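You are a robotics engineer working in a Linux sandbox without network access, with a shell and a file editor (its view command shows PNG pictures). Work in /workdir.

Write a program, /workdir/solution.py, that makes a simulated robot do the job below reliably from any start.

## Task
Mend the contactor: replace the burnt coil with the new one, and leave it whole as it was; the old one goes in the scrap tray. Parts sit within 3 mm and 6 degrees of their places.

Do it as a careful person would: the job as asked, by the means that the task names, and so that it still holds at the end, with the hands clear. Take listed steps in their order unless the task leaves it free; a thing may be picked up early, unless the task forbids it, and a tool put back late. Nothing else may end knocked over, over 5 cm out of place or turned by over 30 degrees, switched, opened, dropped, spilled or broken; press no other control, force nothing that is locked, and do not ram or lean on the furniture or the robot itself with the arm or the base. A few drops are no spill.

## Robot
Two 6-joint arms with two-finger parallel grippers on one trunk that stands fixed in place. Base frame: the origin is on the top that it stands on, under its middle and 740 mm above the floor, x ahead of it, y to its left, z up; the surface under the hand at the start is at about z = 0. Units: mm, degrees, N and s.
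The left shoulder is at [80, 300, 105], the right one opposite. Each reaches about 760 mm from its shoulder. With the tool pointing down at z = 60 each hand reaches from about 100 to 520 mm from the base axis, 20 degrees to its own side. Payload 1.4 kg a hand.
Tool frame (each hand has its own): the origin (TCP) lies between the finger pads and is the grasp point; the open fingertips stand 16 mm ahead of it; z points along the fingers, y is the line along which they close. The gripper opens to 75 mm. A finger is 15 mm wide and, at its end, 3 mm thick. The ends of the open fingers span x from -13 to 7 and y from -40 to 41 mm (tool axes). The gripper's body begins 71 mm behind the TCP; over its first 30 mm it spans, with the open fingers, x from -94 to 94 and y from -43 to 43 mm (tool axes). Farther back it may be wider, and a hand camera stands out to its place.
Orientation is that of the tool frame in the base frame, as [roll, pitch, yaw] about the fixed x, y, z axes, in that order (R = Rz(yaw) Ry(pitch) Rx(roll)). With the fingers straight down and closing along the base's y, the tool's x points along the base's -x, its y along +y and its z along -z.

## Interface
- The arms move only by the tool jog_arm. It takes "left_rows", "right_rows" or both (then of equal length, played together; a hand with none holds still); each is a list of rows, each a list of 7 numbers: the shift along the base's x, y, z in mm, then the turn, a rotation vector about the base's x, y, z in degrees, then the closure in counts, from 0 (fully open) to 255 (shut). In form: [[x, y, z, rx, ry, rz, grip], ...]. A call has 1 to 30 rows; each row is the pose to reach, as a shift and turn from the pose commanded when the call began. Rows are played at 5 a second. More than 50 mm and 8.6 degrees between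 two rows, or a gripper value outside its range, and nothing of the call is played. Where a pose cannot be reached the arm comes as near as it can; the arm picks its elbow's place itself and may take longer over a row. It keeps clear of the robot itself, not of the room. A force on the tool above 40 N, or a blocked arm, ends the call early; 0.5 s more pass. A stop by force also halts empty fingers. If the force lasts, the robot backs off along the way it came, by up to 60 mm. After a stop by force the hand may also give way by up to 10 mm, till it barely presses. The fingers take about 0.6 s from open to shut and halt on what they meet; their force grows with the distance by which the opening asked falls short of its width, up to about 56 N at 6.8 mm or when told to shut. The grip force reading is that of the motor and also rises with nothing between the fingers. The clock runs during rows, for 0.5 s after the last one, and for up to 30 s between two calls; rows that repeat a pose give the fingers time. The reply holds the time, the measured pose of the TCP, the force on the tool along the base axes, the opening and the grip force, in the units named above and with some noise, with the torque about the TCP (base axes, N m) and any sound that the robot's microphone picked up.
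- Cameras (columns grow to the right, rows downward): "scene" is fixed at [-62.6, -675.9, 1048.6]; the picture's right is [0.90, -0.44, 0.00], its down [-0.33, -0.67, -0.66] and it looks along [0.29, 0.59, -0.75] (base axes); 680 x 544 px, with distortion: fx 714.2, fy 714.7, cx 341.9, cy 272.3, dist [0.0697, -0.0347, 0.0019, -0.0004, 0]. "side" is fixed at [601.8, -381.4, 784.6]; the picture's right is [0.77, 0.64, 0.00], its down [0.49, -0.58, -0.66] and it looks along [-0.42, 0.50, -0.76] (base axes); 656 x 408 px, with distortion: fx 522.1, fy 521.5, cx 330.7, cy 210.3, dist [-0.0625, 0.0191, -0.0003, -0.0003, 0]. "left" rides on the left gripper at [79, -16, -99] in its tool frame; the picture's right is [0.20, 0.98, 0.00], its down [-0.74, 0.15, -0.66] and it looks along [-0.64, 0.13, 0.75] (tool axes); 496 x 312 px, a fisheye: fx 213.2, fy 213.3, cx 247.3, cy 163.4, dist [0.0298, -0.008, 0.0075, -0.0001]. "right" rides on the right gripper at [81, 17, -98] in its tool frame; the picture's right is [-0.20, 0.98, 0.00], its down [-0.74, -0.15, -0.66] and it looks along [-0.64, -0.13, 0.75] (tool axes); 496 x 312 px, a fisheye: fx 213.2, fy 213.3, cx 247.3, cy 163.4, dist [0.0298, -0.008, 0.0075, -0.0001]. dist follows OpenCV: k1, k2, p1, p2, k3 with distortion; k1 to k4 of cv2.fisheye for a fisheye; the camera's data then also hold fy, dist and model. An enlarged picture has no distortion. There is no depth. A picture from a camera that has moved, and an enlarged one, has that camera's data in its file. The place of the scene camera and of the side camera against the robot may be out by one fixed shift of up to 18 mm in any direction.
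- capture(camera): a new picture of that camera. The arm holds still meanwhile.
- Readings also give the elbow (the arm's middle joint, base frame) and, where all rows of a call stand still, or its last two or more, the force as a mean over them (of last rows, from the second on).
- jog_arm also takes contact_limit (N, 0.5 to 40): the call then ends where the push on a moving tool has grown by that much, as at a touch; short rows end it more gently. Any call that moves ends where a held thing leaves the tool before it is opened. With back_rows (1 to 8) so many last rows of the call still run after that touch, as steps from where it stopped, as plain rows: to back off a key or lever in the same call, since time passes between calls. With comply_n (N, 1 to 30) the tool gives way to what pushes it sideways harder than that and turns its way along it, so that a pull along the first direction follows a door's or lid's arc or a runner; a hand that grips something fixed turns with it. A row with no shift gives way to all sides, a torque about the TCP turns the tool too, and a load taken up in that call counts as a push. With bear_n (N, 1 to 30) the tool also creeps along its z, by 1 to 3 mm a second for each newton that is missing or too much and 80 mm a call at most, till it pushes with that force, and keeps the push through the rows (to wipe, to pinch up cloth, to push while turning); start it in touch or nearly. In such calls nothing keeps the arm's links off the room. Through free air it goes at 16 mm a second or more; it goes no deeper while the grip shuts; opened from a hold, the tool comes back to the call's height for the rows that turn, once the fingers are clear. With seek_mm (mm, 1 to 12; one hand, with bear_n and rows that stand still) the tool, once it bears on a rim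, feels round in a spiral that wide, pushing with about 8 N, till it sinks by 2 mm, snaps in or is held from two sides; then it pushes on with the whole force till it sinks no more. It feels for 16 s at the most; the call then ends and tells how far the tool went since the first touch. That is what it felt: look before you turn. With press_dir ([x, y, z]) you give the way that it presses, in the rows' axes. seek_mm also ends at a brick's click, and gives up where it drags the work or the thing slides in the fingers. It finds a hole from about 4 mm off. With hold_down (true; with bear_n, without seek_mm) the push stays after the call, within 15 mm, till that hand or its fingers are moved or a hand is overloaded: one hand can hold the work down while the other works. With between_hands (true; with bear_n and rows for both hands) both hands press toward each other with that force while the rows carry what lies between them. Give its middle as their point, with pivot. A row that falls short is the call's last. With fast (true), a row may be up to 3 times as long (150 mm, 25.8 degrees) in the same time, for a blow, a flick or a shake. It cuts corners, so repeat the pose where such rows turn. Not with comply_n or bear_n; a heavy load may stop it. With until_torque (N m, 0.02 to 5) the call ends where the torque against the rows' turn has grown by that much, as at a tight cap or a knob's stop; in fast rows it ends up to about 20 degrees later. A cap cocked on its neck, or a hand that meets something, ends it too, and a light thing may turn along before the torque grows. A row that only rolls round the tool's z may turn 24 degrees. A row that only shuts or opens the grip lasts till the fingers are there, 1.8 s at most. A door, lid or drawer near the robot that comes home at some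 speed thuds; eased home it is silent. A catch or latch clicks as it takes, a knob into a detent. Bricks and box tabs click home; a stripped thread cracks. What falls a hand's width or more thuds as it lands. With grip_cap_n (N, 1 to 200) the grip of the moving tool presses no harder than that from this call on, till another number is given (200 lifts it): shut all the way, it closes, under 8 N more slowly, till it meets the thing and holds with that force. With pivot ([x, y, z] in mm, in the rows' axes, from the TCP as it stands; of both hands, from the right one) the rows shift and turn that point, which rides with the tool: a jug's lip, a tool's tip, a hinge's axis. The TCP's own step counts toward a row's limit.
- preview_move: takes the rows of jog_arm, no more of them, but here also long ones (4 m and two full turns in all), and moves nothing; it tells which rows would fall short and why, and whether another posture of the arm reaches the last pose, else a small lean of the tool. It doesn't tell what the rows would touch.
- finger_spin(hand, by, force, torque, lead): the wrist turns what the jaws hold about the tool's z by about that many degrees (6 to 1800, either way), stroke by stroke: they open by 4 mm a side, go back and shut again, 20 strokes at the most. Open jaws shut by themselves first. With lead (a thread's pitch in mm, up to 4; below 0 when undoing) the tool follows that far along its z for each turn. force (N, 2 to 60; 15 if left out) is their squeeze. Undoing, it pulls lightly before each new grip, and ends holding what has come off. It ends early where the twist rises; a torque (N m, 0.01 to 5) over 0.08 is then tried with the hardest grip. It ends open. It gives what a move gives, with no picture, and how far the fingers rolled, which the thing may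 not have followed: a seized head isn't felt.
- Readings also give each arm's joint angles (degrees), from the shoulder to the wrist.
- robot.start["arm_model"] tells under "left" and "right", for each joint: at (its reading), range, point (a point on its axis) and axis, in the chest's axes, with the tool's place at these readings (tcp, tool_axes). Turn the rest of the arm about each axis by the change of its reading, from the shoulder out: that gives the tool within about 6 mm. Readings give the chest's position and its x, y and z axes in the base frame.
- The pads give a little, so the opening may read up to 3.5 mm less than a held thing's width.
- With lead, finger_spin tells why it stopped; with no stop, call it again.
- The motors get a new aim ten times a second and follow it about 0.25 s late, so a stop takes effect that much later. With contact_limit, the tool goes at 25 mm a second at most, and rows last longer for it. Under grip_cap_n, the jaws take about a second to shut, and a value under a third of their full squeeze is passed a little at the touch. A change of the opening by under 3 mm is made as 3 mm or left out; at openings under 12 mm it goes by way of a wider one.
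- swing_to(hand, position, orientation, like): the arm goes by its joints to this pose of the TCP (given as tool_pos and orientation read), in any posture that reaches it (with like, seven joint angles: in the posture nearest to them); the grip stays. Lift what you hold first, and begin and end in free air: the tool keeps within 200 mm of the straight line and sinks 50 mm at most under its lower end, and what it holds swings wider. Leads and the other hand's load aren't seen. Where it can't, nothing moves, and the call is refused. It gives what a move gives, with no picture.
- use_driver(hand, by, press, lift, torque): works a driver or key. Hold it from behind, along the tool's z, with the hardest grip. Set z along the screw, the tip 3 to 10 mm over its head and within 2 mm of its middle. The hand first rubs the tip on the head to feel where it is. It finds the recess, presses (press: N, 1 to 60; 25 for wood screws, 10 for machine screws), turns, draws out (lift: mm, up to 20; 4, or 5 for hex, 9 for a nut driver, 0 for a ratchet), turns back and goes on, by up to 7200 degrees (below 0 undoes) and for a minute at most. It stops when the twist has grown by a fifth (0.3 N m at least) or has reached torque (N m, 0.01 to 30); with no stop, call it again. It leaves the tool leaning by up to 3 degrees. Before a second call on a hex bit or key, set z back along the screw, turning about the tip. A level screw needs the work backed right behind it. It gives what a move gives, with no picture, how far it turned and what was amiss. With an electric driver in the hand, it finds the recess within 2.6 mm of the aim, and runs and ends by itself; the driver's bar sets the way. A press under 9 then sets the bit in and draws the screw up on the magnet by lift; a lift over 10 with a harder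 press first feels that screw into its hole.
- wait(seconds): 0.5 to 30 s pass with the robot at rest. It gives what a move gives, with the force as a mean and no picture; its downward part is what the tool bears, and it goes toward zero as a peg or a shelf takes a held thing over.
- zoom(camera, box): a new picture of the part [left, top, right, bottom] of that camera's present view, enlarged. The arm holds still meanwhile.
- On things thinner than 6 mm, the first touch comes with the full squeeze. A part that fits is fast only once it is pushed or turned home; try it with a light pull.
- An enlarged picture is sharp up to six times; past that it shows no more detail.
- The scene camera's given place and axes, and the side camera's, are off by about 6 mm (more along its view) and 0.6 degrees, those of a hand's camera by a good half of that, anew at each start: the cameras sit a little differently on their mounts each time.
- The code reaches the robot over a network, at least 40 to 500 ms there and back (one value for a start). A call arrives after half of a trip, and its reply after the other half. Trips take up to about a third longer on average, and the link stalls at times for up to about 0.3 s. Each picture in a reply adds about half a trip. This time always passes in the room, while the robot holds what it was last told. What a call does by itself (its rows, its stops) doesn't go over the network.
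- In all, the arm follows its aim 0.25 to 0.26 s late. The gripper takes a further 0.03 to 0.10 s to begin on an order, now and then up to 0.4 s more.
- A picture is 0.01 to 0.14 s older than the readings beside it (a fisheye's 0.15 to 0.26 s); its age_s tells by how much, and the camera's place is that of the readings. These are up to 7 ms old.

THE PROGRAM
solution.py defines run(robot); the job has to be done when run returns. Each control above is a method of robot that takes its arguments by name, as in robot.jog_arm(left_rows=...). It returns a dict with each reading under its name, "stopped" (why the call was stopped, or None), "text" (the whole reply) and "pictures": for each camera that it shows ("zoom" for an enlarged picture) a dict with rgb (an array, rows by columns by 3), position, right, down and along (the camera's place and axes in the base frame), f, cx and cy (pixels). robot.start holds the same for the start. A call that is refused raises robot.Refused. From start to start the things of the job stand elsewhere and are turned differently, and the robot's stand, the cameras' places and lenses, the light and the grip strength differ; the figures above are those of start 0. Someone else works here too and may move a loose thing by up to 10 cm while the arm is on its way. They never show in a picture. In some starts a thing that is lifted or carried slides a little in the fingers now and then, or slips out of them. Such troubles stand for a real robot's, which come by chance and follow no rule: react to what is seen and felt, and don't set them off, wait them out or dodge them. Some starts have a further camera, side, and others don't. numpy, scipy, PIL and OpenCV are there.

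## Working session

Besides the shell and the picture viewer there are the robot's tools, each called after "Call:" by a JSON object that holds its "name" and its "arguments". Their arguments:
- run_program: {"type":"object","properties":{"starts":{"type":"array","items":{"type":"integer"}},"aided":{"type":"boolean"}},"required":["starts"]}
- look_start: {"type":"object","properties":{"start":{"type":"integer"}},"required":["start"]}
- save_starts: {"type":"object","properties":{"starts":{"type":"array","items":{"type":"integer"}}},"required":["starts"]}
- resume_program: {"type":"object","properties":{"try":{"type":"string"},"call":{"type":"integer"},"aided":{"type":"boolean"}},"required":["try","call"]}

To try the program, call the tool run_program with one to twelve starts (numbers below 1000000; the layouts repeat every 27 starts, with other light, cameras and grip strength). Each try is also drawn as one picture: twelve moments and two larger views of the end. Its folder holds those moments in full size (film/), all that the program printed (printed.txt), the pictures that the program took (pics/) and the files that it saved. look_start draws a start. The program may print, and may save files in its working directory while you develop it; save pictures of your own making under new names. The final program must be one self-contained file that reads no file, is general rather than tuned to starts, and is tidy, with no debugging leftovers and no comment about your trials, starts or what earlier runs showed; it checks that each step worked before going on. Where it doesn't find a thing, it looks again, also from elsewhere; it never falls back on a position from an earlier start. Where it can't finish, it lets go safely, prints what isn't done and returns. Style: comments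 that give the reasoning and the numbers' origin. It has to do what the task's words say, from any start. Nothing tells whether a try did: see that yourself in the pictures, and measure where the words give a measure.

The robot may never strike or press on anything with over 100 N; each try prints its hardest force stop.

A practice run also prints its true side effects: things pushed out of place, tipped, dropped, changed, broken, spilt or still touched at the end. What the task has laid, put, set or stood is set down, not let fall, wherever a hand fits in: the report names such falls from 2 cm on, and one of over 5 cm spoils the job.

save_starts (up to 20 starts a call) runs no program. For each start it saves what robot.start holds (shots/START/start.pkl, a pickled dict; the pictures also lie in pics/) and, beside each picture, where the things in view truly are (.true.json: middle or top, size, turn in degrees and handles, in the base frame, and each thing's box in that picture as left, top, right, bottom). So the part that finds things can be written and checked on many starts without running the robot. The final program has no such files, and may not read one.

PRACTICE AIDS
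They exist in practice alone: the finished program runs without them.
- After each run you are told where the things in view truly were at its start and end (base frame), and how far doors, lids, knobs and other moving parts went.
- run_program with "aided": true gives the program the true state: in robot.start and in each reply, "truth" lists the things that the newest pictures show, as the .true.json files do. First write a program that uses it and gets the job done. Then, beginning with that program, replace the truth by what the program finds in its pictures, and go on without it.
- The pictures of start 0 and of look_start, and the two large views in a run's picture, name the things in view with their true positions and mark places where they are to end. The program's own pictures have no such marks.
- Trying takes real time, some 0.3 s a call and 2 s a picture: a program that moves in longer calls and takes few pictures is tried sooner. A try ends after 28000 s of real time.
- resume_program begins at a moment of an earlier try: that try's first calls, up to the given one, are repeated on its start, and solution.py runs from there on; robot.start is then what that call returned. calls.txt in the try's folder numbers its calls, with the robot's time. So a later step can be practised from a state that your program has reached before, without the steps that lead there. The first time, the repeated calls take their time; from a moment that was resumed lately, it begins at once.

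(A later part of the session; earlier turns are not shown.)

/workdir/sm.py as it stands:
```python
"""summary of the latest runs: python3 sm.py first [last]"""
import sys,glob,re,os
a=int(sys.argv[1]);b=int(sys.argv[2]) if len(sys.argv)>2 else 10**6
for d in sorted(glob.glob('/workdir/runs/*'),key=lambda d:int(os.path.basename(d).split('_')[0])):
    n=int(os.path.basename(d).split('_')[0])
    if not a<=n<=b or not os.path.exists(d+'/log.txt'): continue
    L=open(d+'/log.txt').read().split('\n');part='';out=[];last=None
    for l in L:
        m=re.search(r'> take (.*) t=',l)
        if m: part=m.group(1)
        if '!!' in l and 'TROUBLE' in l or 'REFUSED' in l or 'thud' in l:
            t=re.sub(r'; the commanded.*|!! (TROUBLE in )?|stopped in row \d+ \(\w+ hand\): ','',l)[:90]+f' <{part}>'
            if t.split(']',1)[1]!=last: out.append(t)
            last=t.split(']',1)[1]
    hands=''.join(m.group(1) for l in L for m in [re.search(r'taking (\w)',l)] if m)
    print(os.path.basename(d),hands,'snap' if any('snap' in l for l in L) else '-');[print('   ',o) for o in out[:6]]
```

```bash
cd /workdir; python3 sm.py 42; for s in 150 172; do echo == $s; grep "> take\|> put\|> find\|leaving\|TROUBLE\|> shove\|!! jog\|pull_out F\|real" runs/042_start$s/log.txt | cut -c1-150 | head -75; done
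```

```text
042_start145 llllrllll snap
042_start171 lrrrllrrll snap
042_start165 lrrrrllrrl snap
042_start167 llllrlll snap
042_start164 llllllll snap
042_start170 lllrrllll snap
042_start168 rrrrlrrr snap
042_start150 rrrrlrllllllllllllll -
    [70] straight: the held thing left the tool <cover table>
    [123] carry: the held thing left the tool <carrier table>
042_start127 llllrlll snap
042_start169 lllrrlll snap
042_start166 rrrrrrrrr snap
042_start172 llllrllrrrlllllrrr -
    [99] jog_arm the held thing left the tool <carrier table>
    [99] carry: the held thing left the tool <carrier table>
    [607] steer: the work is not seen <carrier seat>
== 150
[32] > find scrap tray t=92.8
[41] > find new coil t=122.2
[46] > take cover table t=138.6
[69] !! jog_arm None ['heard: pop']
[70] !! jog_arm stopped in row 13 (right hand): the held thing left the tool; the commanded pose is now the measured one []
[70] !! TROUBLE in straight: stopped in row 13 (right hand): the held thing left the tool; the commanded pose is now the measured one
[73] > find cover t=204.4
[75] > take cover table t=204.4
[92] > put right table t=241.8
[96]   leaving table [382.  76.   0.   0.   0.  30.] q=[ 52.  31.  83.  35. 102.  19.] hold=[ -6.3   0.   60.   -0.2 -32.5   0.1]
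[110] > take carrier table t=274.4
[122] > put right table t=299.4
[122]   leaving table [ 382. -404.    0.    0.    0.    0.] q=[-17.  13. 110.  42.  87. -16.] hold=[ -4.8   0.   37.   -0.4 -15.   -0.3]
[123] !! jog_arm stopped in row 12 (right hand): the held thing left the tool; the commanded pose is now the measured one []
[123] !! TROUBLE in carry: stopped in row 12 (right hand): the held thing left the tool; the commanded pose is now the measured one
[126] > find carrier t=310.0
[128] > take spring table t=310.0
[141] > put right table t=355.9
[141]   leaving table [ 358. -452.    0.    0.    0.  -60.] q=[-26.  13. 113.  39.  91.   1.] hold=[ -4.8  -2.7  23.    3.8 -13.7  32.6]
[159] > take carrier table t=390.4
[159] > shove carrier t=390.4
[169] > find carrier t=440.4
[207] > take carrier table t=565.2
[207] > shove carrier t=565.2
[217] > find carrier t=629.9
[220] > take carrier table t=629.9
[223] > find carrier t=641.0
[225] > take burnt coil tray t=641.0
[243] > put right tray t=691.9
[245]   leaving tray [ 316. -212.    4.    0.    0.   30.] q=[ 20.  14. 111.  56.  90. -10.] hold=[-3.5 -0.1 26.3  1.2  1.3  0.6]
[249] > put right tray t=703.6
[249]   leaving table [142.  28.   0.   0.   0.  60.] q=[74. 26. 94. 60. 88. 13.] hold=[-3.4 -0.2 26.1  1.3  1.3  0.6]
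[266] > take burnt coil tray t=747.6
[282] > put left tray t=816.4
[282]   leaving table [334. 220.   0.   0.   0.  60.] q=[ 19.  13. 112.  52.  90. -11.] hold=[ -0.    4.1  25.9   0.2  -0.6 -90.4]
[300] > take burnt coil tray t=860.6
[314] > put left tray t=905.8
[314]   leaving table [358. 220.   0.   0.   0.  90.] q=[ 14.  18. 106.  54.  89.  14.] hold=[ -0.    5.1  26.6  -0.1   0.6 -90. ]
[329] > take burnt coil tray t=939.4
[339] > put left tray t=978.4
[339]   leaving table [334. 244.   0.   0.   0.  90.] q=[ 11.  12. 114.  52.  90.  11.] hold=[ -0.2   4.9  27.3   0.3  -0.3 -90. ]
[354] > take burnt coil tray t=1011.1
[366] > put left tray t=1052.8
[366]   leaving table [358. 220.   0.   0.   0.  90.] q=[ 14.  18. 106.  53.  90.  14.] hold=[ -0.1   3.9  26.1   0.2   0.2 -90.2]
[381] > take burnt coil tray t=1086.3
[393] > put left tray t=1128.1
[393]   leaving table [358. 220.   0.   0.   0.  60.] q=[ 17.   9. 117.  42.  88. -13.] hold=[ -0.1   4.8  25.1  -7.8  -7.8 -89.3]
[407] > take burnt coil tray t=1161.1
[420] > put left tray t=1202.7
[420]   leaving table [358. 220.   0.   0.   0.  90.] q=[ 15.  13. 112.  47.  91.  15.] hold=[ -0.1   4.6  25.8  -3.7  -3.7 -89.9]
[434] > take burnt coil tray t=1235.1
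[449] > put left tray t=1282.2
[449]   leaving table [358. 244.   0.   0.   0.  60.] q=[ 13.  11. 114.  46.  89. -17.] hold=[ -0.1   5.1  26.   -4.1  -4.5 -90. ]
[463] > take burnt coil tray t=1315.6
[476] > put left tray t=1359.7
[476]   leaving table [334. 220.   0.   0.   0.  90.] q=[ 16.   9. 118.  46.  92.  16.] hold=[ -0.1   4.7  24.5  -3.7  -4.  -89.8]
[490] > take burnt coil tray t=1393.0
[502] > put left tray t=1434.7
[502]   leaving table [358. 244.   0.   0.   0.  90.] q=[ 10.  17. 109.  52.  90.  11.] hold=[ -0.1   4.1  26.3   0.1   0.2 -89.8]
[516] > take burnt coil tray t=1467.0
[528] > put left tray t=1508.9
[528]   leaving table [358. 220.   0.   0.   0.  90.] q=[ 15.  13. 112.  47.  92.  15.] hold=[ -0.1   4.5  27.1  -3.7  -4.1 -90. ]
[542] > take burnt coil tray t=1540.8
[555] > put left tray t=1583.5
[555]   leaving table [382. 268.   0.   0.   0.  90.] q=[  6.  16. 109.  47.  91.   6.] hold=[ -0.1   5.2  25.   -3.9  -4.2 -90. ]
[569] > take burnt coil tray t=1617.5
[579] > put left tray t=1658.0
[579]   leaving table [358. 220.   0.   0.   0.  30.] q=[ 20.  12. 114.  48.  87. -40.] hold=[ -0.1   3.8  25.5  -3.9  -3.9 -90. ]
[593] > take burnt coil tray t=1693.8
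[608] > put left tray t=1745.7
[608]   leaving table [358. 244.   0.   0.   0. -30.] q=[ 13.  12. 114.  46.  89. -16.] hold=[-5.  -0.1 25.4  0.1 -5.   0.4]
[622] > take burnt coil tray t=1781.0
[632] real 2000.6185324192047 cpu 609.756597575
== 172
[32] > find scrap tray t=77.8
[43] > find new coil t=107.8
[49] > take cover table t=124.4
[65] !! jog_arm None ['heard: pop']
[67] > put left table t=157.5
[67]   leaving table [334. 340.   0.   0.   0.   0.] q=[ -8.   1. 117.  49.  88.  -8.] hold=[ -5.5  -0.   60.6   0.6 -10.4  -0.5]
[83] > take carrier table t=181.7
[98] > put left table t=206.3
[98]   leaving table [358. 484.   0.   0.   0.  30.] q=[-32.  14. 108.  41.  89.  -1.] hold=[ -5.8   0.   36.5   0.3 -14.9   0.2]
[99] !! jog_arm stopped in row 15 (left hand): the held thing left the tool; the commanded pose is now the measured one ['heard: thud']
[99] !! TROUBLE in carry: stopped in row 15 (left hand): the held thing left the tool; the commanded pose is now the measured one
[102] > find carrier t=216.1
[104] > take spring table t=216.1
[114] > put left table t=241.6
[114]   leaving table [334. 484.   0.   0.   0.  30.] q=[-34.  11. 115.  39.  84. -17.] hold=[ -6.7   1.5  24.6  -1.6 -14.6 -13.5]
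[132] > take burnt coil tray t=269.6
[145] > put left tray t=295.9
[145]   leaving tray [ 315. -109.    6.   -0.   -0.  -90.] q=[ 56.  39.  72.  50.  77. -33.] hold=[ -6.1   0.2  23.2   0.4 -19.2  -1.2]
[160] > take new coil seat t=323.0
[182] > put right seat t=371.1
[182]   leaving seat [350. 131.  20.   0.   0.   1.] q=[ 63.  47.  58.  56. 122.  56.] hold=[ -6.6  -0.1  23.4  -0.2 -34.9  -0.2]
[219] > take spring seat t=428.8
[234] > put left seat t=465.9
[234]   leaving seat [350. 131.  48.   0.   0.   1.] q=[ 30.  10. 106.  49.  91.  15.] hold=[ -5.5   1.4  21.6  -1.9 -13.7 -16.1]
[255] > take carrier seat t=501.3
[266] > put left seat t=543.3
[266]   leaving table [183.  46.  36.  58. -80.  14.] q=[ 42.  24. 114.  67.  51.  92.] hold=[  7.3   0.1  29.7  -0.3 135.4  -0.2]
[283] > find carrier t=592.8
[285] > take carrier seat t=592.8
[300] > put right seat t=653.6
[300]   leaving table [176. -18.  36. -83.  86.  98.] q=[ 56.  20. 106.  54.  52. -46.] hold=[  -1.7   -0.    23.9   -0.6 -130.4   -1.5]
[315] > find carrier t=703.8
[318] > take carrier seat t=703.8
[342] > put right seat t=765.0
[342]   leaving table [164.   3.  32. -47.  92.  88.] q=[ 56.  15. 115.  34.  53. -13.] hold=[  -1.7   -0.    25.2   -0.4 -119.5   -0.8]
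[354] > find carrier t=809.5
[356] > take carrier seat t=809.5
[377] > put right seat t=870.6
[377]   leaving table [166.  28.  50. 180.   5.   0.] q=[ 71.  14. 108.  45.  85. -21.] hold=[   0.1    4.3    9.6 -119.5  118.4   16.8]
[390] > take carrier seat t=922.4
[406] > put left seat t=986.1
[406]   leaving table [172. -20.  36.  78. -63.  36.] q=[ 56.  14. 118.  27.  43. -26.] hold=[   2.    -0.    23.3 -169.1   -0.1  -61.4]
[419] > find carrier t=1032.5
[431] > take carrier seat t=1060.4
[454] > put left seat t=1136.8
[454]   leaving table [172.   4.  36.  78. -63.  36.] q=[ 56.  16. 112.  43.  48. -33.] hold=[   1.1    0.    23.7 -162.7   -0.1  -76. ]
[466] > find carrier t=1180.8
[469] > take carrier seat t=1180.8
[489] > put left seat t=1237.7
[489]   leaving table [172.  52.  36.  78. -63.  36.] q=[ 53.  13. 115.  50.  51. -40.] hold=[  2.6   0.   25.3 159.8  -0.3  82.7]
[501] > find carrier t=1283.3
[505] > take carrier seat t=1283.3
[519] > put left seat t=1333.5
[519]   leaving table [159.   4.  36.  96. -42.  58.] q=[ 58.  15. 112.  41.  60.  -5.] hold=[   2.6    0.1   24.8 -151.1   -0.5  -97.4]
[531] > find carrier t=1371.0
[535] > take carrier seat t=1371.0
[549] > put left seat t=1421.4
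[549]   leaving table [172.  52.  36.  78. -63.  36.] q=[ 53.  12. 116.  49.  52. -39.] hold=[   2.4    0.    24.8 -158.8   -0.6  -82.5]
[561] > find carrier t=1464.2
[567] > take carrier seat t=1473.6
[584] > put right seat t=1537.3
[584]   leaving table [164. -45.  36. -54.  97.  79.] q=[ 55.  10. 118.  43.  59. -18.] hold=[  -2.3    0.    24.    -0.1 -119.7   -0.2]
[598] > find carrier t=1581.4
[601] > take carrier seat t=1581.4
[607] !! TROUBLE in steer: the work is not seen
[609] > find carrier t=1627.2
[611] > take carrier seat t=1627.2
[626] > put right seat t=1673.8
[626]   leaving table [164.   3.  32. -47.  92.  88.] q=[ 56.  15. 116.  33.  53. -13.] hold=[  -1.7   -0.    24.6   -0.7 -119.9   -0.8]
[639] > find carrier t=1716.3
[644] real 2000.0817382335663 cpu 677.659183285
```

```bash
cd /workdir && ls && wc -l src/*.py && cat src/h_job.py
```

```text
__pycache__
ba.py
build.py
dev0.py
dev1.py
dev2.py
dims.json
dv.py
e1.py
e40.py
e41.py
e42.py
e43.py
e44.py
e45.py
e46.py
e47.py
ed.py
ja.py
kin.py
lib.py
meas.py
models.py
mont.py
mount.pkl
ph.py
ph2.py
pics
rp.py
rq.py
runs
shots
sm.py
solution.py
sq.py
src
start0
t1.py
t10.py
t11.py
t12.py
t13.py
t14.py
t15.py
t16.py
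t17.py
t18.py
t19.py
t2.py
t20.py
t21.py
t22.py
t23.py
t24.py
t25.py
t26.py
t27.py
t28.py
t29.py
t3.py
t30.py
t31.py
t32.py
t33.py
t34.py
t35.py
t4.py
t41.py
t42.py
t43.py
t44.py
t45.py
t46.py
t47.py
t48.py
t49.py
t5.py
t50.py
t51.py
t52.py
t53.py
t54.py
t6.py
t60.py
t61.py
t62.py
t63.py
t64.py
t65.py
t66.py
t67.py
t68.py
t69.py
t7.py
t70.py
t71.py
t72.py
t73.py
t74.py
t75.py
t76.py
t77.py
t78.py
t79.py
t8.py
t80.py
t81.py
t82.py
t83.py
t84.py
t85.py
t86.py
t87.py
t88.py
t9.py
v
vis.py
   225 src/a_geometry.py
   113 src/b_models.py
   231 src/c_vision.py
    76 src/d_kinematics.py
   324 src/e_hand.py
   356 src/f_bench.py
   319 src/g_planner.py
   584 src/h_job.py
  2228 total
# ----------------------------------------------------------------------------------------------
# The job.
# ----------------------------------------------------------------------------------------------

# Lookouts of the left hand (mirrored for the right): position, pitch, yaw. The first three are over 5 cm
# above the contactor and short of the leaflet, wherever those stand. At the last a hand waits, swung aside.
LOOKOUTS = [((220, 300, 165), 0, -25), ((230, 150, 190), 8, -10), ((220, 190, 185), 8, -60),
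            ((340, 300, 200), 15, -55), ((210, 360, 165), 0, 35), ((120, 440, 165), 0, 70)]


def gap_between(shape, A, B):
    """How far the corners of a shape at A are from those at B: sideways at its foot, and in height."""
    foot = np.array([(x, y, 0) for x in (shape.low[0], shape.high[0]) for y in (shape.low[1], shape.high[1])])
    gap = apply(A, foot) - apply(B, foot)
    return np.linalg.norm(gap[:, :2], axis=1).max(), gap[:, 2].mean()


def travelled(shape, A, B):
    """The longest way that a corner of the shape goes from pose A to pose B."""
    return np.linalg.norm(apply(A, shape.hull) - apply(B, shape.hull), axis=1).max()


class Job:
    def __init__(self, robot):
        self.robot = robot
        self.hands = [Hand(robot, "left", 1), Hand(robot, "right", -1)]
        self.bench = Bench()
        self.planner = Planner(self.bench, self.hands)
        self.busy = None  # the hand that is away from where it waits
        self.way_up = None  # while that hand is down among things: the height from which it came
        self.fast = False  # whether the cover has been pressed home
        self.shaken = False  # whether the parts in the contactor may have been knocked since they were last seen
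        self.failures = 0  # troubles since a part was last put somewhere

    @property
    def load(self):
        return self.busy and self.busy.load

    # -- getting about

    def lookout(self, hand, k):
        (x, y, z), pitch, yaw = LOOKOUTS[k]
        return hand.within_limits(hand.arm.joints(aimed((x, hand.side * y, z), pitch, hand.side * yaw)), 3)

    def travel(self, hand, q):
        """Takes a hand to a posture in free air. Only one hand is out over the work at a time."""
        if self.busy is not hand:
            self.withdraw()
        self.busy = hand
        if np.abs(q - hand.q).max() > 1:
            hand.follow(self.planner.route(hand, q), 32)

    def withdraw(self):
        if self.busy:
            self.travel(self.busy, self.lookout(self.busy, -1))
        self.busy = None

    def back_out(self, hand):
        if self.way_up is not None:
            hand.rise(self.way_up)
        self.way_up = None

    def get_clear(self, hand):
        """A part can slide down in the fingers, so the hand rises till the part is seen to hang in free air."""
        for extra in (4, 10, 16, 22):  # a loaded arm can stay a centimetre under its command
            lack = self.planner.lacking(hand)
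            if not lack:
                return
            hand.rise(hand.tool[2, 3] + lack + extra)
            self.look(hand)
        raise Trouble(f"the {hand.load.name} does not get clear")

    def carry(self, hand, q):
        """Takes the load to a posture. Before the way narrows it is looked at; returns False if it has slid."""
        path, hold = self.planner.route(hand, q), hand.hold
        roomy = np.flatnonzero(np.linalg.norm((hand.tool_at(path) - hand.tool_at(q))[:, :3, 3], axis=1) > 70)
        if len(roomy) > 4:
            hand.follow(path[:roomy[-1] + 1], 14)
            path = path[roomy[-1] + 1:]
            self.look(hand)
            if travelled(hand.load.shape, hold, hand.hold) > 6:
                return False
        hand.follow(path, 14)
        return True

    # -- looking

    def look(self, hand, thing=None, freedom=STANDING, needed=FAIR):
        """One close view: corrects the hand by the base, and measures its load and this thing anew.

        Returns whether the thing is where it should be; if not, it is no longer known.
        """
        bench, load = self.bench, hand.load
        with_base = (thing is None and load is None) or size((hand.tool[:3, 3] - bench.base.middle)[:2]) < 70
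        points = [apply(bench.base.T, BASE.hull)] if with_base else []
        points += [apply(thing.T, thing.shape.hull)] if thing else []
        points += [apply(hand.tool @ hand.hold, load.shape.hull)] if load else []
        view = hand.zoom(np.vstack(points))
        if load:
            self.check_load(hand, view)
        if with_base and not self.take_bearings(hand, view) and thing is None:
            return False
        if thing:
            fit = bench.measure(hand, view, thing, thing.T, freedom)
            if fit.count < 60 and fit.quality <= FAIR:
                return thing.known  # it is hidden from here, which tells nothing
            thing.known = fit.quality > needed
            if not thing.known:
                return False
            hand.believe(fit)
            thing.T = fit.place
        return True

    def take_bearings(self, hand, view):
        """Corrects the hand by the base. Returns whether that was found.

        It is bolted down, so if it does not show at its place, the hand is farther off than it knew.
        Then all that was learned about its errors is doubted again, and a wider view is searched.
        """
        base, learned = self.bench.base, (hand.error, hand.doubt)
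        fit = self.bench.measure(hand, view, base, base.T, FIXED)
        if fit.quality <= GOOD:
            hand.doubt = hand.doubt + np.diag(ERROR_SPREAD ** 2.0)
            view = hand.zoom(box_about(base.middle, 170, 60))
            hand.believe(self.bench.measure(hand, view, base, base.T, FIXED))
            fit = self.bench.measure(hand, view, base, base.T, FIXED)  # now with the right edges hidden
            if fit.quality <= SURE:
                hand.error, hand.doubt = learned
                return False
        hand.believe(fit)
        return True

    def check_load(self, hand, view):
        """Measures how the part sits in the fingers. It can slide along the pads and turn between them."""
        part, best = hand.load, None
        scene = hand.in_front()[:1] + [(shape, inv(hand.camera) @ T) for shape, T in self.bench.scene()]
        # It mostly slides down. Flat faces can also slide sideways, by up to half their width.
        slides = product((0,) if part.round else (0, 14, -14, 28, -28), (0, 10, 20))
        guesses = [(0, 0, (1.5, 0.7, 1.5, 1.5, 2, 1.5))] + [(*slide, (6, 1, 6, 3, 10, 3)) for slide in slides]
        for aside, down, spread in guesses:
            guess = inv(hand.camera) @ raised(hand.tool @ shift(aside, 0, 0) @ hand.hold, -down)
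            fit = Fit(view, part.shape, guess, spread, scene, inv(hand.hold) @ shift(*PAD))
            if not (aside or down) and fit.count < 60 and fit.quality <= GOOD:
                return  # it is hidden from the camera, which tells nothing
            hold = hand.mount @ fit.T
            on_pads = part.bulk[0].distance(apply(inv(hold), [PAD]))[0] < 11  # the fingertips reach 10 mm past that
            if on_pads and fit.quality > (SURE if aside else GOOD) and fit.beats(best):
                best = fit
                # A fit that comes back to the last one is right, even where grey on grey makes it faint.
                if fit.quality > SURE or travelled(part.shape, hold, hand.hold) < 1.2:
                    break
        if best is None:
            raise Trouble(f"the {part.name} is not seen in the fingers")
        hand.hold = hand.mount @ best.T

    def prepare(self):
        """Lifts the hands from where they start, finds each camera's place on its hand and swings them aside."""
        for hand in (hand for hand in self.hands if hand.mount is hand.listed_mount):
            way = line(hand.read, hand.arm.forward(self.lookout(hand, 0)))
            hand.follow(hand.within_limits(hand.arm.joints(way)), 32)
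            for k in (0, 4, 5):
                self.travel(hand, self.lookout(hand, k))
                if hand.find_mount():
                    break
            else:
                raise Trouble(f"the {hand.name} camera does not show the fingers")
            hand.open(NARROW)
            self.withdraw()

    def survey(self):
        """Finds the contactor and the leaflet, and charts the bare mat."""
        bench = self.bench
        fits = sorted(filter(None, map(self.find_contactor, self.hands)), key=lambda found: -found[1].quality)
        if not fits:
            raise Trouble("the contactor was not found")
        gap = between(fits[0][1].place, fits[-1][1].place)
        if size(gap[:3]) > 120 or size(gap[3:]) > 20:  # more than the hands' errors can make
            fits, gap = fits[:1], np.zeros(6)
        # Each hand errs in its own way. The room's frame is laid halfway, and both hands are tied to it.
        middle = moved(fits[0][1].place, gap / 2)
        bench.base.put_at(shift(*middle[:2, 3], 0) @ spin(0, 0, heading(middle)))
        for hand, fit in fits:
            hand.believe(fit)
            hand.anchor(bench.base.T @ spin(0, 0, -heading(fit.place)) @ shift(*-fit.place[:2, 3], 0))
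        for part in (bench.old, bench.spring, bench.carrier, bench.cover):
            part.put_at(bench.seat(part))
        bench.sights.clear()
        self.look_round((0, 1))
        # The robot's own mast stands where the readings put it, which is a little off in the room's frame.
        offsets = [hand.tool_at(q) - hand.arm.forward(q) for hand in self.hands for q in [self.lookout(hand, 1)]]
        bench.stand.T = shift(*np.mean(offsets, axis=0)[:2, 3], 0)
        bench.place_leaflet()

    def find_contactor(self, hand):
        """Its fault label, 18 x 80 mm of yellow, gives it away; so do the leaflet's drawings, till they are fitted."""
        bench, whole = self.bench, Thing("contactor", WHOLE)
        for k in range(3):
            self.travel(hand, self.lookout(hand, k))
            bench.glance(hand)
            labels = [patch.mean(0) for patch in bench.yellow_patches(8) if 15 < len(patch) < 250]
            for label in sorted(labels, key=size)[:4]:
                fit = bench.recognise(hand, whole, label, 80, bench.lies(whole, label))
                if fit:
                    return hand, fit
        return None

    def go_and_see(self, hand, k):
        """Takes a hand to a lookout, unless something stands there, and corrects it by the base."""
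        q = self.lookout(hand, k)
        if min(self.planner.body_room(hand, q[None])[0],
               self.planner.room(apply(hand.tool_at(q), finger_points(NARROW))).min()) < 15:
            return False
        self.travel(hand, q)
        if hand.width > NARROW + 5:
            hand.open(NARROW)
        if hand.faces(self.bench.base.middle):
            self.look(hand)
        return True

    def look_round(self, lookouts):
        """Adds the sights from these lookouts to the chart, and returns its odd patches."""
        for hand, k in product(self.hands, lookouts):
            if self.go_and_see(hand, k):
                self.bench.glance(hand)
        return self.bench.chart()

    def pick_out(self, hand, thing, centre, reach, thorough=True):
        """Whether the hand, as it stands, finds the thing near this point."""
        lists = self.bench.lies(thing, centre)
        lists = lists if thorough else [next(lists)]
        fit = hand.faces(centre) and self.bench.recognise(hand, thing, centre, reach, lists)
        if fit:
            hand.believe(fit)
            # The shapes look the same after a half turn, so the heading that is nearer to the old one is kept.
            flip = thing.T is not None and thing.shape is not SPRING and abs(heading(inv(fit.place) @ thing.T)) > 90
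            thing.put_at(fit.place @ spin(0, 0, 180 * flip))
        return bool(fit)

    def seek(self, thing, centre, reach, views, thorough=True):
        """Looks for the thing near a point from so many of the lookouts that see it best."""
        def hindrance(choice):
            """How far off and how slanting the sight is; being hidden counts as a metre more."""
            hand, k = choice
            room = inv(hand.tool_at(self.lookout(hand, k)) @ hand.mount)
            X = apply(room, box_about(centre, 25, 30))
            depth = np.maximum(X[:, 2], 1)
            scene = [(finger_shape(NARROW), inv(hand.mount))] + [(shape, room @ T) for shape, T in self.bench.scene()]
            hidden = ~hand.lens.shows(X) | (trace(scene, X / depth[:, None])[0] < depth - 40)
            return np.mean((X ** 2).sum(1) / depth + 1000 * hidden)
        for hand, k in sorted(product(self.hands, range(len(LOOKOUTS) - 1)), key=hindrance):
            if views and self.go_and_see(hand, k):
                if self.pick_out(hand, thing, centre, reach, thorough):
                    return True
                views -= 1
        return False

    def find(self, thing):
        """Looks for a thing where it was last, then wherever the chart has an odd patch, from ever more lookouts."""
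        bench = self.bench
        if thing.T is not None:
            centre = thing.middle * (1, 1, 0)
            if self.busy and self.pick_out(self.busy, thing, centre, 75) or self.seek(thing, centre, 110, views=1):
                return
            bench.sights.clear()
        for lookouts, views in (((), 1) if bench.sights else ((0, 1), 1)), ((2, 3, 4), 2):
            centres = self.look_round(lookouts)
            if thing.T is not None:
                centres += [other.middle * (1, 1, 0) for other in (bench.base, bench.tray) if other.known]
            centres.sort(key=lambda centre: size(centre - (bench.base if thing.T is None else thing).middle))
            # What has not been handled yet stands upright; the rest may have fallen over.
            modes = (False,) if thing.T is None else (False, True)
            if any(self.seek(thing, centre, 55, views, thorough) for thorough in modes for centre in centres):
< truncated lines 400-405 >
...-- taking and putting

    def is_in(self, part, place):
        """Whether the part, as last seen, is in this place."""
        bench = self.bench
        if not part.known or place == "tray" and bench.tray.T is None:
            return False
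        if place == "seat":
            gap = between(part.like(bench.seat(part), part.T), part.T)
            return size(gap[:2]) < 2.6 and abs(gap[2]) < 1.6 and size(gap[3:]) < 4.5  # 3 mm and 6 degrees are asked
        if place == "tray":
            x, y, _ = apply(inv(bench.tray.T), part.middle)
            return abs(x) < 50 and abs(y) < 35 and part.heights.min() < TRAY_FLOOR + 5
        return part.heights.min() < 7 and bench.base.distance(apply(part.T, part.skin)).min() > 0

    def beside(self, part):
        """The parts on the table that stand nearer to this one than they would be put, the nearest first."""
        gaps = {other: other.distance(apply(part.T, part.skin)).min() for other in self.bench.parts
                if other is not part and self.is_in(other, "table") and not self.is_in(other, "tray")}
        return sorted((other for other in gaps if gaps[other] < 65), key=gaps.get)

    def steer(self, hand, part, now, goal, tolerance):
        """Looks and corrects till now() is within tolerance of goal(); both are poses of this part.

        The joints stick and slip by some tenths of a millimetre, so this is a matter of trying till it fits.
        """
        for attempt in range(12):
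            if not self.look(hand, None if hand.load else part, SEATED):
                raise Trouble("the work is not seen")
            sideways, height = gap_between(part.shape, now(), goal())
            if sideways < tolerance * (1 + attempt / 8) and -1 - attempt / 8 < height < 1 + tolerance:
                return
            hand.nudge(goal() @ inv(now()) @ hand.tool, now()[:3, 3])
        raise Trouble("the hand does not settle")

    def take(self, part, place):
        """Grips the part and lifts it into free air. Returns early where it has been moved meanwhile."""
        grip = self.planner.taking(part, place, self.beside(part))
        if grip is None:
            self.shove(part)
            return
        part, hand, grasp, width, column = grip
        planned, freedom = part.T, STANDING if self.is_in(part, "table") else SEATED
        self.shaken |= freedom is SEATED and not self.is_in(part, "seat")
        self.travel(hand, hand.joints_for(raised(planned @ grasp, column.empty)))
        hand.open(column.opening)

        def target():
            """The grasp keeps the planned heading, which matters where the part is round."""
            return part.like(part.T, planned)
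        if not self.look(hand, part, freedom):
            return
        if part is self.bench.cover:
            part.T = part.T @ self.bench.cover_turn(hand, part.T)
        if part is self.bench.new and self.bench.coil_reversed(hand):
            part.turn_over()
            return
        if gap_between(part.shape, planned, target())[0] > 8:
            return
        hand.straight(raised(target() @ grasp, column.empty))
        self.way_up = hand.tool[2, 3]
        if size(hand.straight(raised(target() @ grasp, 2))[:3]) > 10:
            raise Trouble(f"the fingers met something beside the {part.name}")
        self.steer(hand, part, lambda: hand.tool @ inv(grasp), target, 1.3)
        hand.shut(part.force)
        if abs(hand.width - width) > 4:
            raise Trouble(f"the fingers did not close on the {part.name}")
        hand.load, hand.hold, start = part, inv(hand.tool) @ part.T, hand.tool
        part.put_at(None, known=False)
        self.way_up, self.fast = start[2, 3] + column.loaded, False
        if not hand.pull_out(column.loaded):
            # A part that has been cocked in its guides only jams the more, so it is set back for a new grip.
            hand.straight(start, pace=5, free=False)
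            self.release(hand, column.opening, column.empty)
            raise Trouble(f"the {part.name} does not come free")
        self.way_up = None
        self.look(hand)

    def shove(self, part):
        """Pushes a part out of a corner into which it has fallen. Afterwards it has to be found again."""
        plan = part.heights.min() < 12 and self.planner.shoving(part)  # on the table or on the contactor's plate
        if not plan:
            part.known = False  # it may have been seen wrongly
            raise Trouble(f"no hand can get at the {part.name}")
        (hand, start, rise, push), planned = plan, part.middle
        self.travel(hand, hand.joints_for(raised(start, rise)))
        hand.open(NARROW)
        if not self.look(hand, part) or size(part.middle - planned) > 8:
            return
        start = shift(*part.middle - planned) @ start
        hand.straight(raised(start, rise))
        self.way_up = hand.tool[2, 3]
        if size(hand.straight(start)[:3]) > 10:
            raise Trouble(f"the fingers met something beside the {part.name}")
        part.put_at(push @ part.T, known=False)
        hand.straight(push @ start, pace=4, free=False)
        hand.straight(shift(*0.8 * push[:3, 3]) @ start, free=False)
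        self.back_out(hand)

    def put(self, hand, place):
        """Takes the load to this place, or to a stop on the way, and leaves it there, unless the place has changed."""
        part, bench = hand.load, self.bench
        self.get_clear(hand)
        place, goal, column = self.planner.leaving(hand, place)
        if not self.carry(hand, hand.joints_for(raised(goal, column.loaded) @ inv(hand.hold))):
            return
        if place == "tray":
            planned = bench.tray.T
            if not (self.look(hand, bench.tray) or self.pick_out(hand, bench.tray, planned[:3, 3], 110)):
                bench.strike_out(planned[:3, 3], 190)  # someone may have moved it by 100 mm
                return
            if gap_between(TRAY, planned, bench.tray.T)[0] > 12:
                return
            goal = bench.tray.T @ inv(planned) @ goal
        elif place == "table":
            self.look(hand)
            if not bench.still_bare(hand, apply(goal, part.shape.middle), part.radius + 10):
                bench.strike_out(apply(goal, part.shape.middle), part.radius)
                return
        self.way_up = (raised(goal, column.loaded) @ inv(hand.hold))[2, 3]
        if place != "seat":
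            self.set_down(hand, goal)
        elif not self.insert(hand, goal, column.loaded):
            return
        self.release(hand, column.opening, column.empty)
        self.look(hand, part, SEATED, SURE if part is bench.spring else FAIR)
        self.failures = 0
        if place != "table":
            self.planner.mishaps.clear()

    def release(self, hand, opening, rise):
        hand.load.put_at(hand.tool @ hand.hold, known=False)
        self.way_up = hand.tool[2, 3] + rise
        hand.open(opening)
        self.back_out(hand)

    def set_down(self, hand, goal):
        """Away from the contactor the table's height is known to about 5 mm, so the last stretch goes by touch."""
        hand.straight(raised(goal, 8) @ inv(hand.hold))
        if not hand.lower(25) or (hand.tool @ hand.hold)[2, 3] > goal[2, 3] + 12:
            self.bench.strike_out(goal[:3, 3], hand.load.radius)
            raise Trouble(f"the {hand.load.name} does not get down to the table")

    def insert(self, hand, seat, top):
        """Lines the part up just over its guides and lets it down. Returns False if what is under it is amiss."""
        part, bench = hand.load, self.bench

        def now():
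            return hand.tool @ hand.hold

        def height():
            return now()[2, 3] - seat[2, 3]
        self.steer(hand, part, now, lambda: raised(part.like(seat, now()), min(height(), top)), 3)
        under = bench.parts[bench.parts.index(part) - 1]
        if self.shaken and under is not bench.old:
            self.shaken = False
            if not (self.look(hand, under, SEATED) and self.is_in(under, "seat")):
                self.way_up = None
                return False
        if part is bench.spring:
            self.tip_in(hand, seat)
            return True
        for attempt in range(4):
            # Each new attempt aims 1 mm aside, in case the pictures mislead.
            goal = shift(*min(attempt, 1) * apply(spin(0, 0, 120 * attempt), (1, 0, 0))) @ seat
            self.steer(hand, part, now, lambda: raised(part.like(goal, now()), part.entry + 2.5), 0.7)
            if hand.lower(height() - part.entry + 3.5):
                hand.feel_round()
            if 8 < height() < part.entry - 1.5:
                hand.straight(raised(part.like(seat, now()), 3) @ inv(hand.hold), pace=5, free=False)
            hand.lower(height() + 3)
            self.look(hand)
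            if part is bench.cover and height() < 8:
                self.press(hand)
                return True
            if height() < 3:
                return True
        self.shaken = True
        raise Trouble(f"the {part.name} stops short of its seat")

    def tip_in(self, hand, seat):
        """The spring has under a millimetre of play in the coil's ring, and neither is chamfered.

        So it is tilted by 9 degrees, which puts its far edge 4.5 mm under its near one. That edge is dipped in
        2.5 mm short of its place and pushed with 3 N against the ring, which centres it. There it is righted.
        """
        part = hand.load
        across = level(hand.tool[:3, 1]) * (1 if hand.slack(hand.q) > 10 else -1)  # or the other way, for the wrist
        away = np.cross(across, UP)
        to_edge = part.shape.high[0] * away
        tilted = turned(part.like(seat, hand.tool @ hand.hold), seat[:3, 3] + to_edge, 9 * across)
        over = shift(*(part.entry + 1.5) * UP - 2.5 * away) @ tilted
        self.steer(hand, part, lambda: hand.tool @ hand.hold, lambda: over, 0.9)
        hand.lower(3, push=4)
        hand.bear(3 * away - UP)
        T = hand.tool @ hand.hold
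        path = [turned(hand.tool, T[:3, 3] + to_edge, -tilt * across) for tilt in np.linspace(0, lean(T), 6)[1:]]
        hand.follow(hand.joints_for(np.array(path)) + hand.leads(3 * away - 3 * UP), pace=4, free=False)
        hand.relax()

    def press(self, hand):
        """Pushes till the cover snaps on, which takes 25 N at most."""
        for force in range(10, 35, 4):
            stop = hand.bear(-force * UP)
            snapped = "snap" in hand.reply["text"]
            if stop or snapped:
                break
        hand.relax()
        if not snapped:
            # The microphone may have missed it. A pull of 4 N is too little to open it again.
            start = hand.tool[2, 3]
            hand.bear(4 * UP)
            hand.relax()
            if hand.tool[2, 3] > start + 2.5:
                raise Trouble("the cover has not snapped on")
        self.fast = True

    def unload(self):
        """The last resort with a load that can be brought nowhere: it is lowered onto whatever is under it."""
        if self.load:
            hand = self.busy
            for _ in range(25):
                if hand.straight(raised(hand.tool, -12), pace=5, free=False)[2] < -9:
                    break
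            hand.relax()
            self.release(hand, hand.width + 13, 2 * hand.load.radius)

    def recover(self):
        """After a trouble: backs out the way the hand came, and finds out whether it still has its load."""
        hand, part = self.busy, self.load
        if hand is None:
            return
        hand.friction = FRICTION  # what was learned while something was in the way is wrong
        hand.relax()
        if part and hand.width < NARROW:
            # It has fallen, so it is now somewhere under the fingertips.
            part.put_at(hand.tool @ hand.hold, known=False)
            part.T = raised(part.T, -min(part.heights.min(), part.heights.max() - hand.tool[2, 3] + 30))
            hand.open(NARROW)
            self.way_up, self.shaken = max(hand.tool[2, 3] + 20, self.way_up or 0, 120), True
        elif not part and hand.grip == 255:
            hand.open(max(hand.width, 30) + 13)
        self.back_out(hand)
        if self.failures > 4:
            self.unload()

    # -- the order of the work

    def remaining(self):
        """The steps still to do, as (part, place), in the leaflet's order."""
        bench = self.bench
        steps = [(bench.old, "tray")] + [(part, "seat") for part in bench.parts[1:]]
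        while steps and self.is_in(*steps[0]) and (steps[0][0] is not bench.cover or self.fast):
            steps.pop(0)
        return steps

    def advance(self):
        """Does the one thing that the state of the bench calls for. Returns whether the job is done."""
        bench = self.bench
        if not bench.leaflet.known:
            self.prepare()
            self.survey()
        lost = [thing for thing in [bench.tray, *bench.parts] if not thing.known and thing is not self.load]
        if lost:
            self.put(self.busy, "table") if self.load else self.find(lost[0])
            return False
        steps = self.remaining()
        if not steps:
            self.withdraw()
            return True
        # Whatever is on the contactor out of its turn goes to the table first, from the top down.
        top = max((part for part, _ in steps if part.known and not self.is_in(part, "table")),
                  key=lambda part: part.heights.max(), default=steps[0][0])
        part, place = steps[0] if top is steps[0][0] else (top, "table")
        if self.load:
            self.put(self.busy, place if self.load is part and self.failures < 2 else "table")
        else:
            self.take(part, place)
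        return False

    def run(self):
        """Eight takes and eight puts do the job; the other rounds are for mishaps."""
        troubles, trouble = (Trouble, self.robot.Refused, np.linalg.LinAlgError), None
        for _ in range(80):
            try:
                if trouble:
                    self.recover()
                trouble = None
                if self.advance():
                    print("The contactor is mended, and the burnt coil is in the scrap tray.")
                    return
            except troubles as error:
                trouble, self.failures = error, self.failures + 1
                self.planner.mishaps.append((self.busy or self.hands[0]).tool)
                if self.failures > 8:
                    break
        for step in (self.recover, self.unload, self.withdraw):
            try:
                step()
            except troubles as error:
                print(f"Could not clear the hands away: {error}")
        left = ", ".join(f"{part.name} into its {place}" for part, place in self.remaining())
        print(f"Giving up ({trouble or 'too many mishaps'}). Not done: {left or 'clearing the hands away'}.")


def run(robot):
    Job(robot).run()
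```

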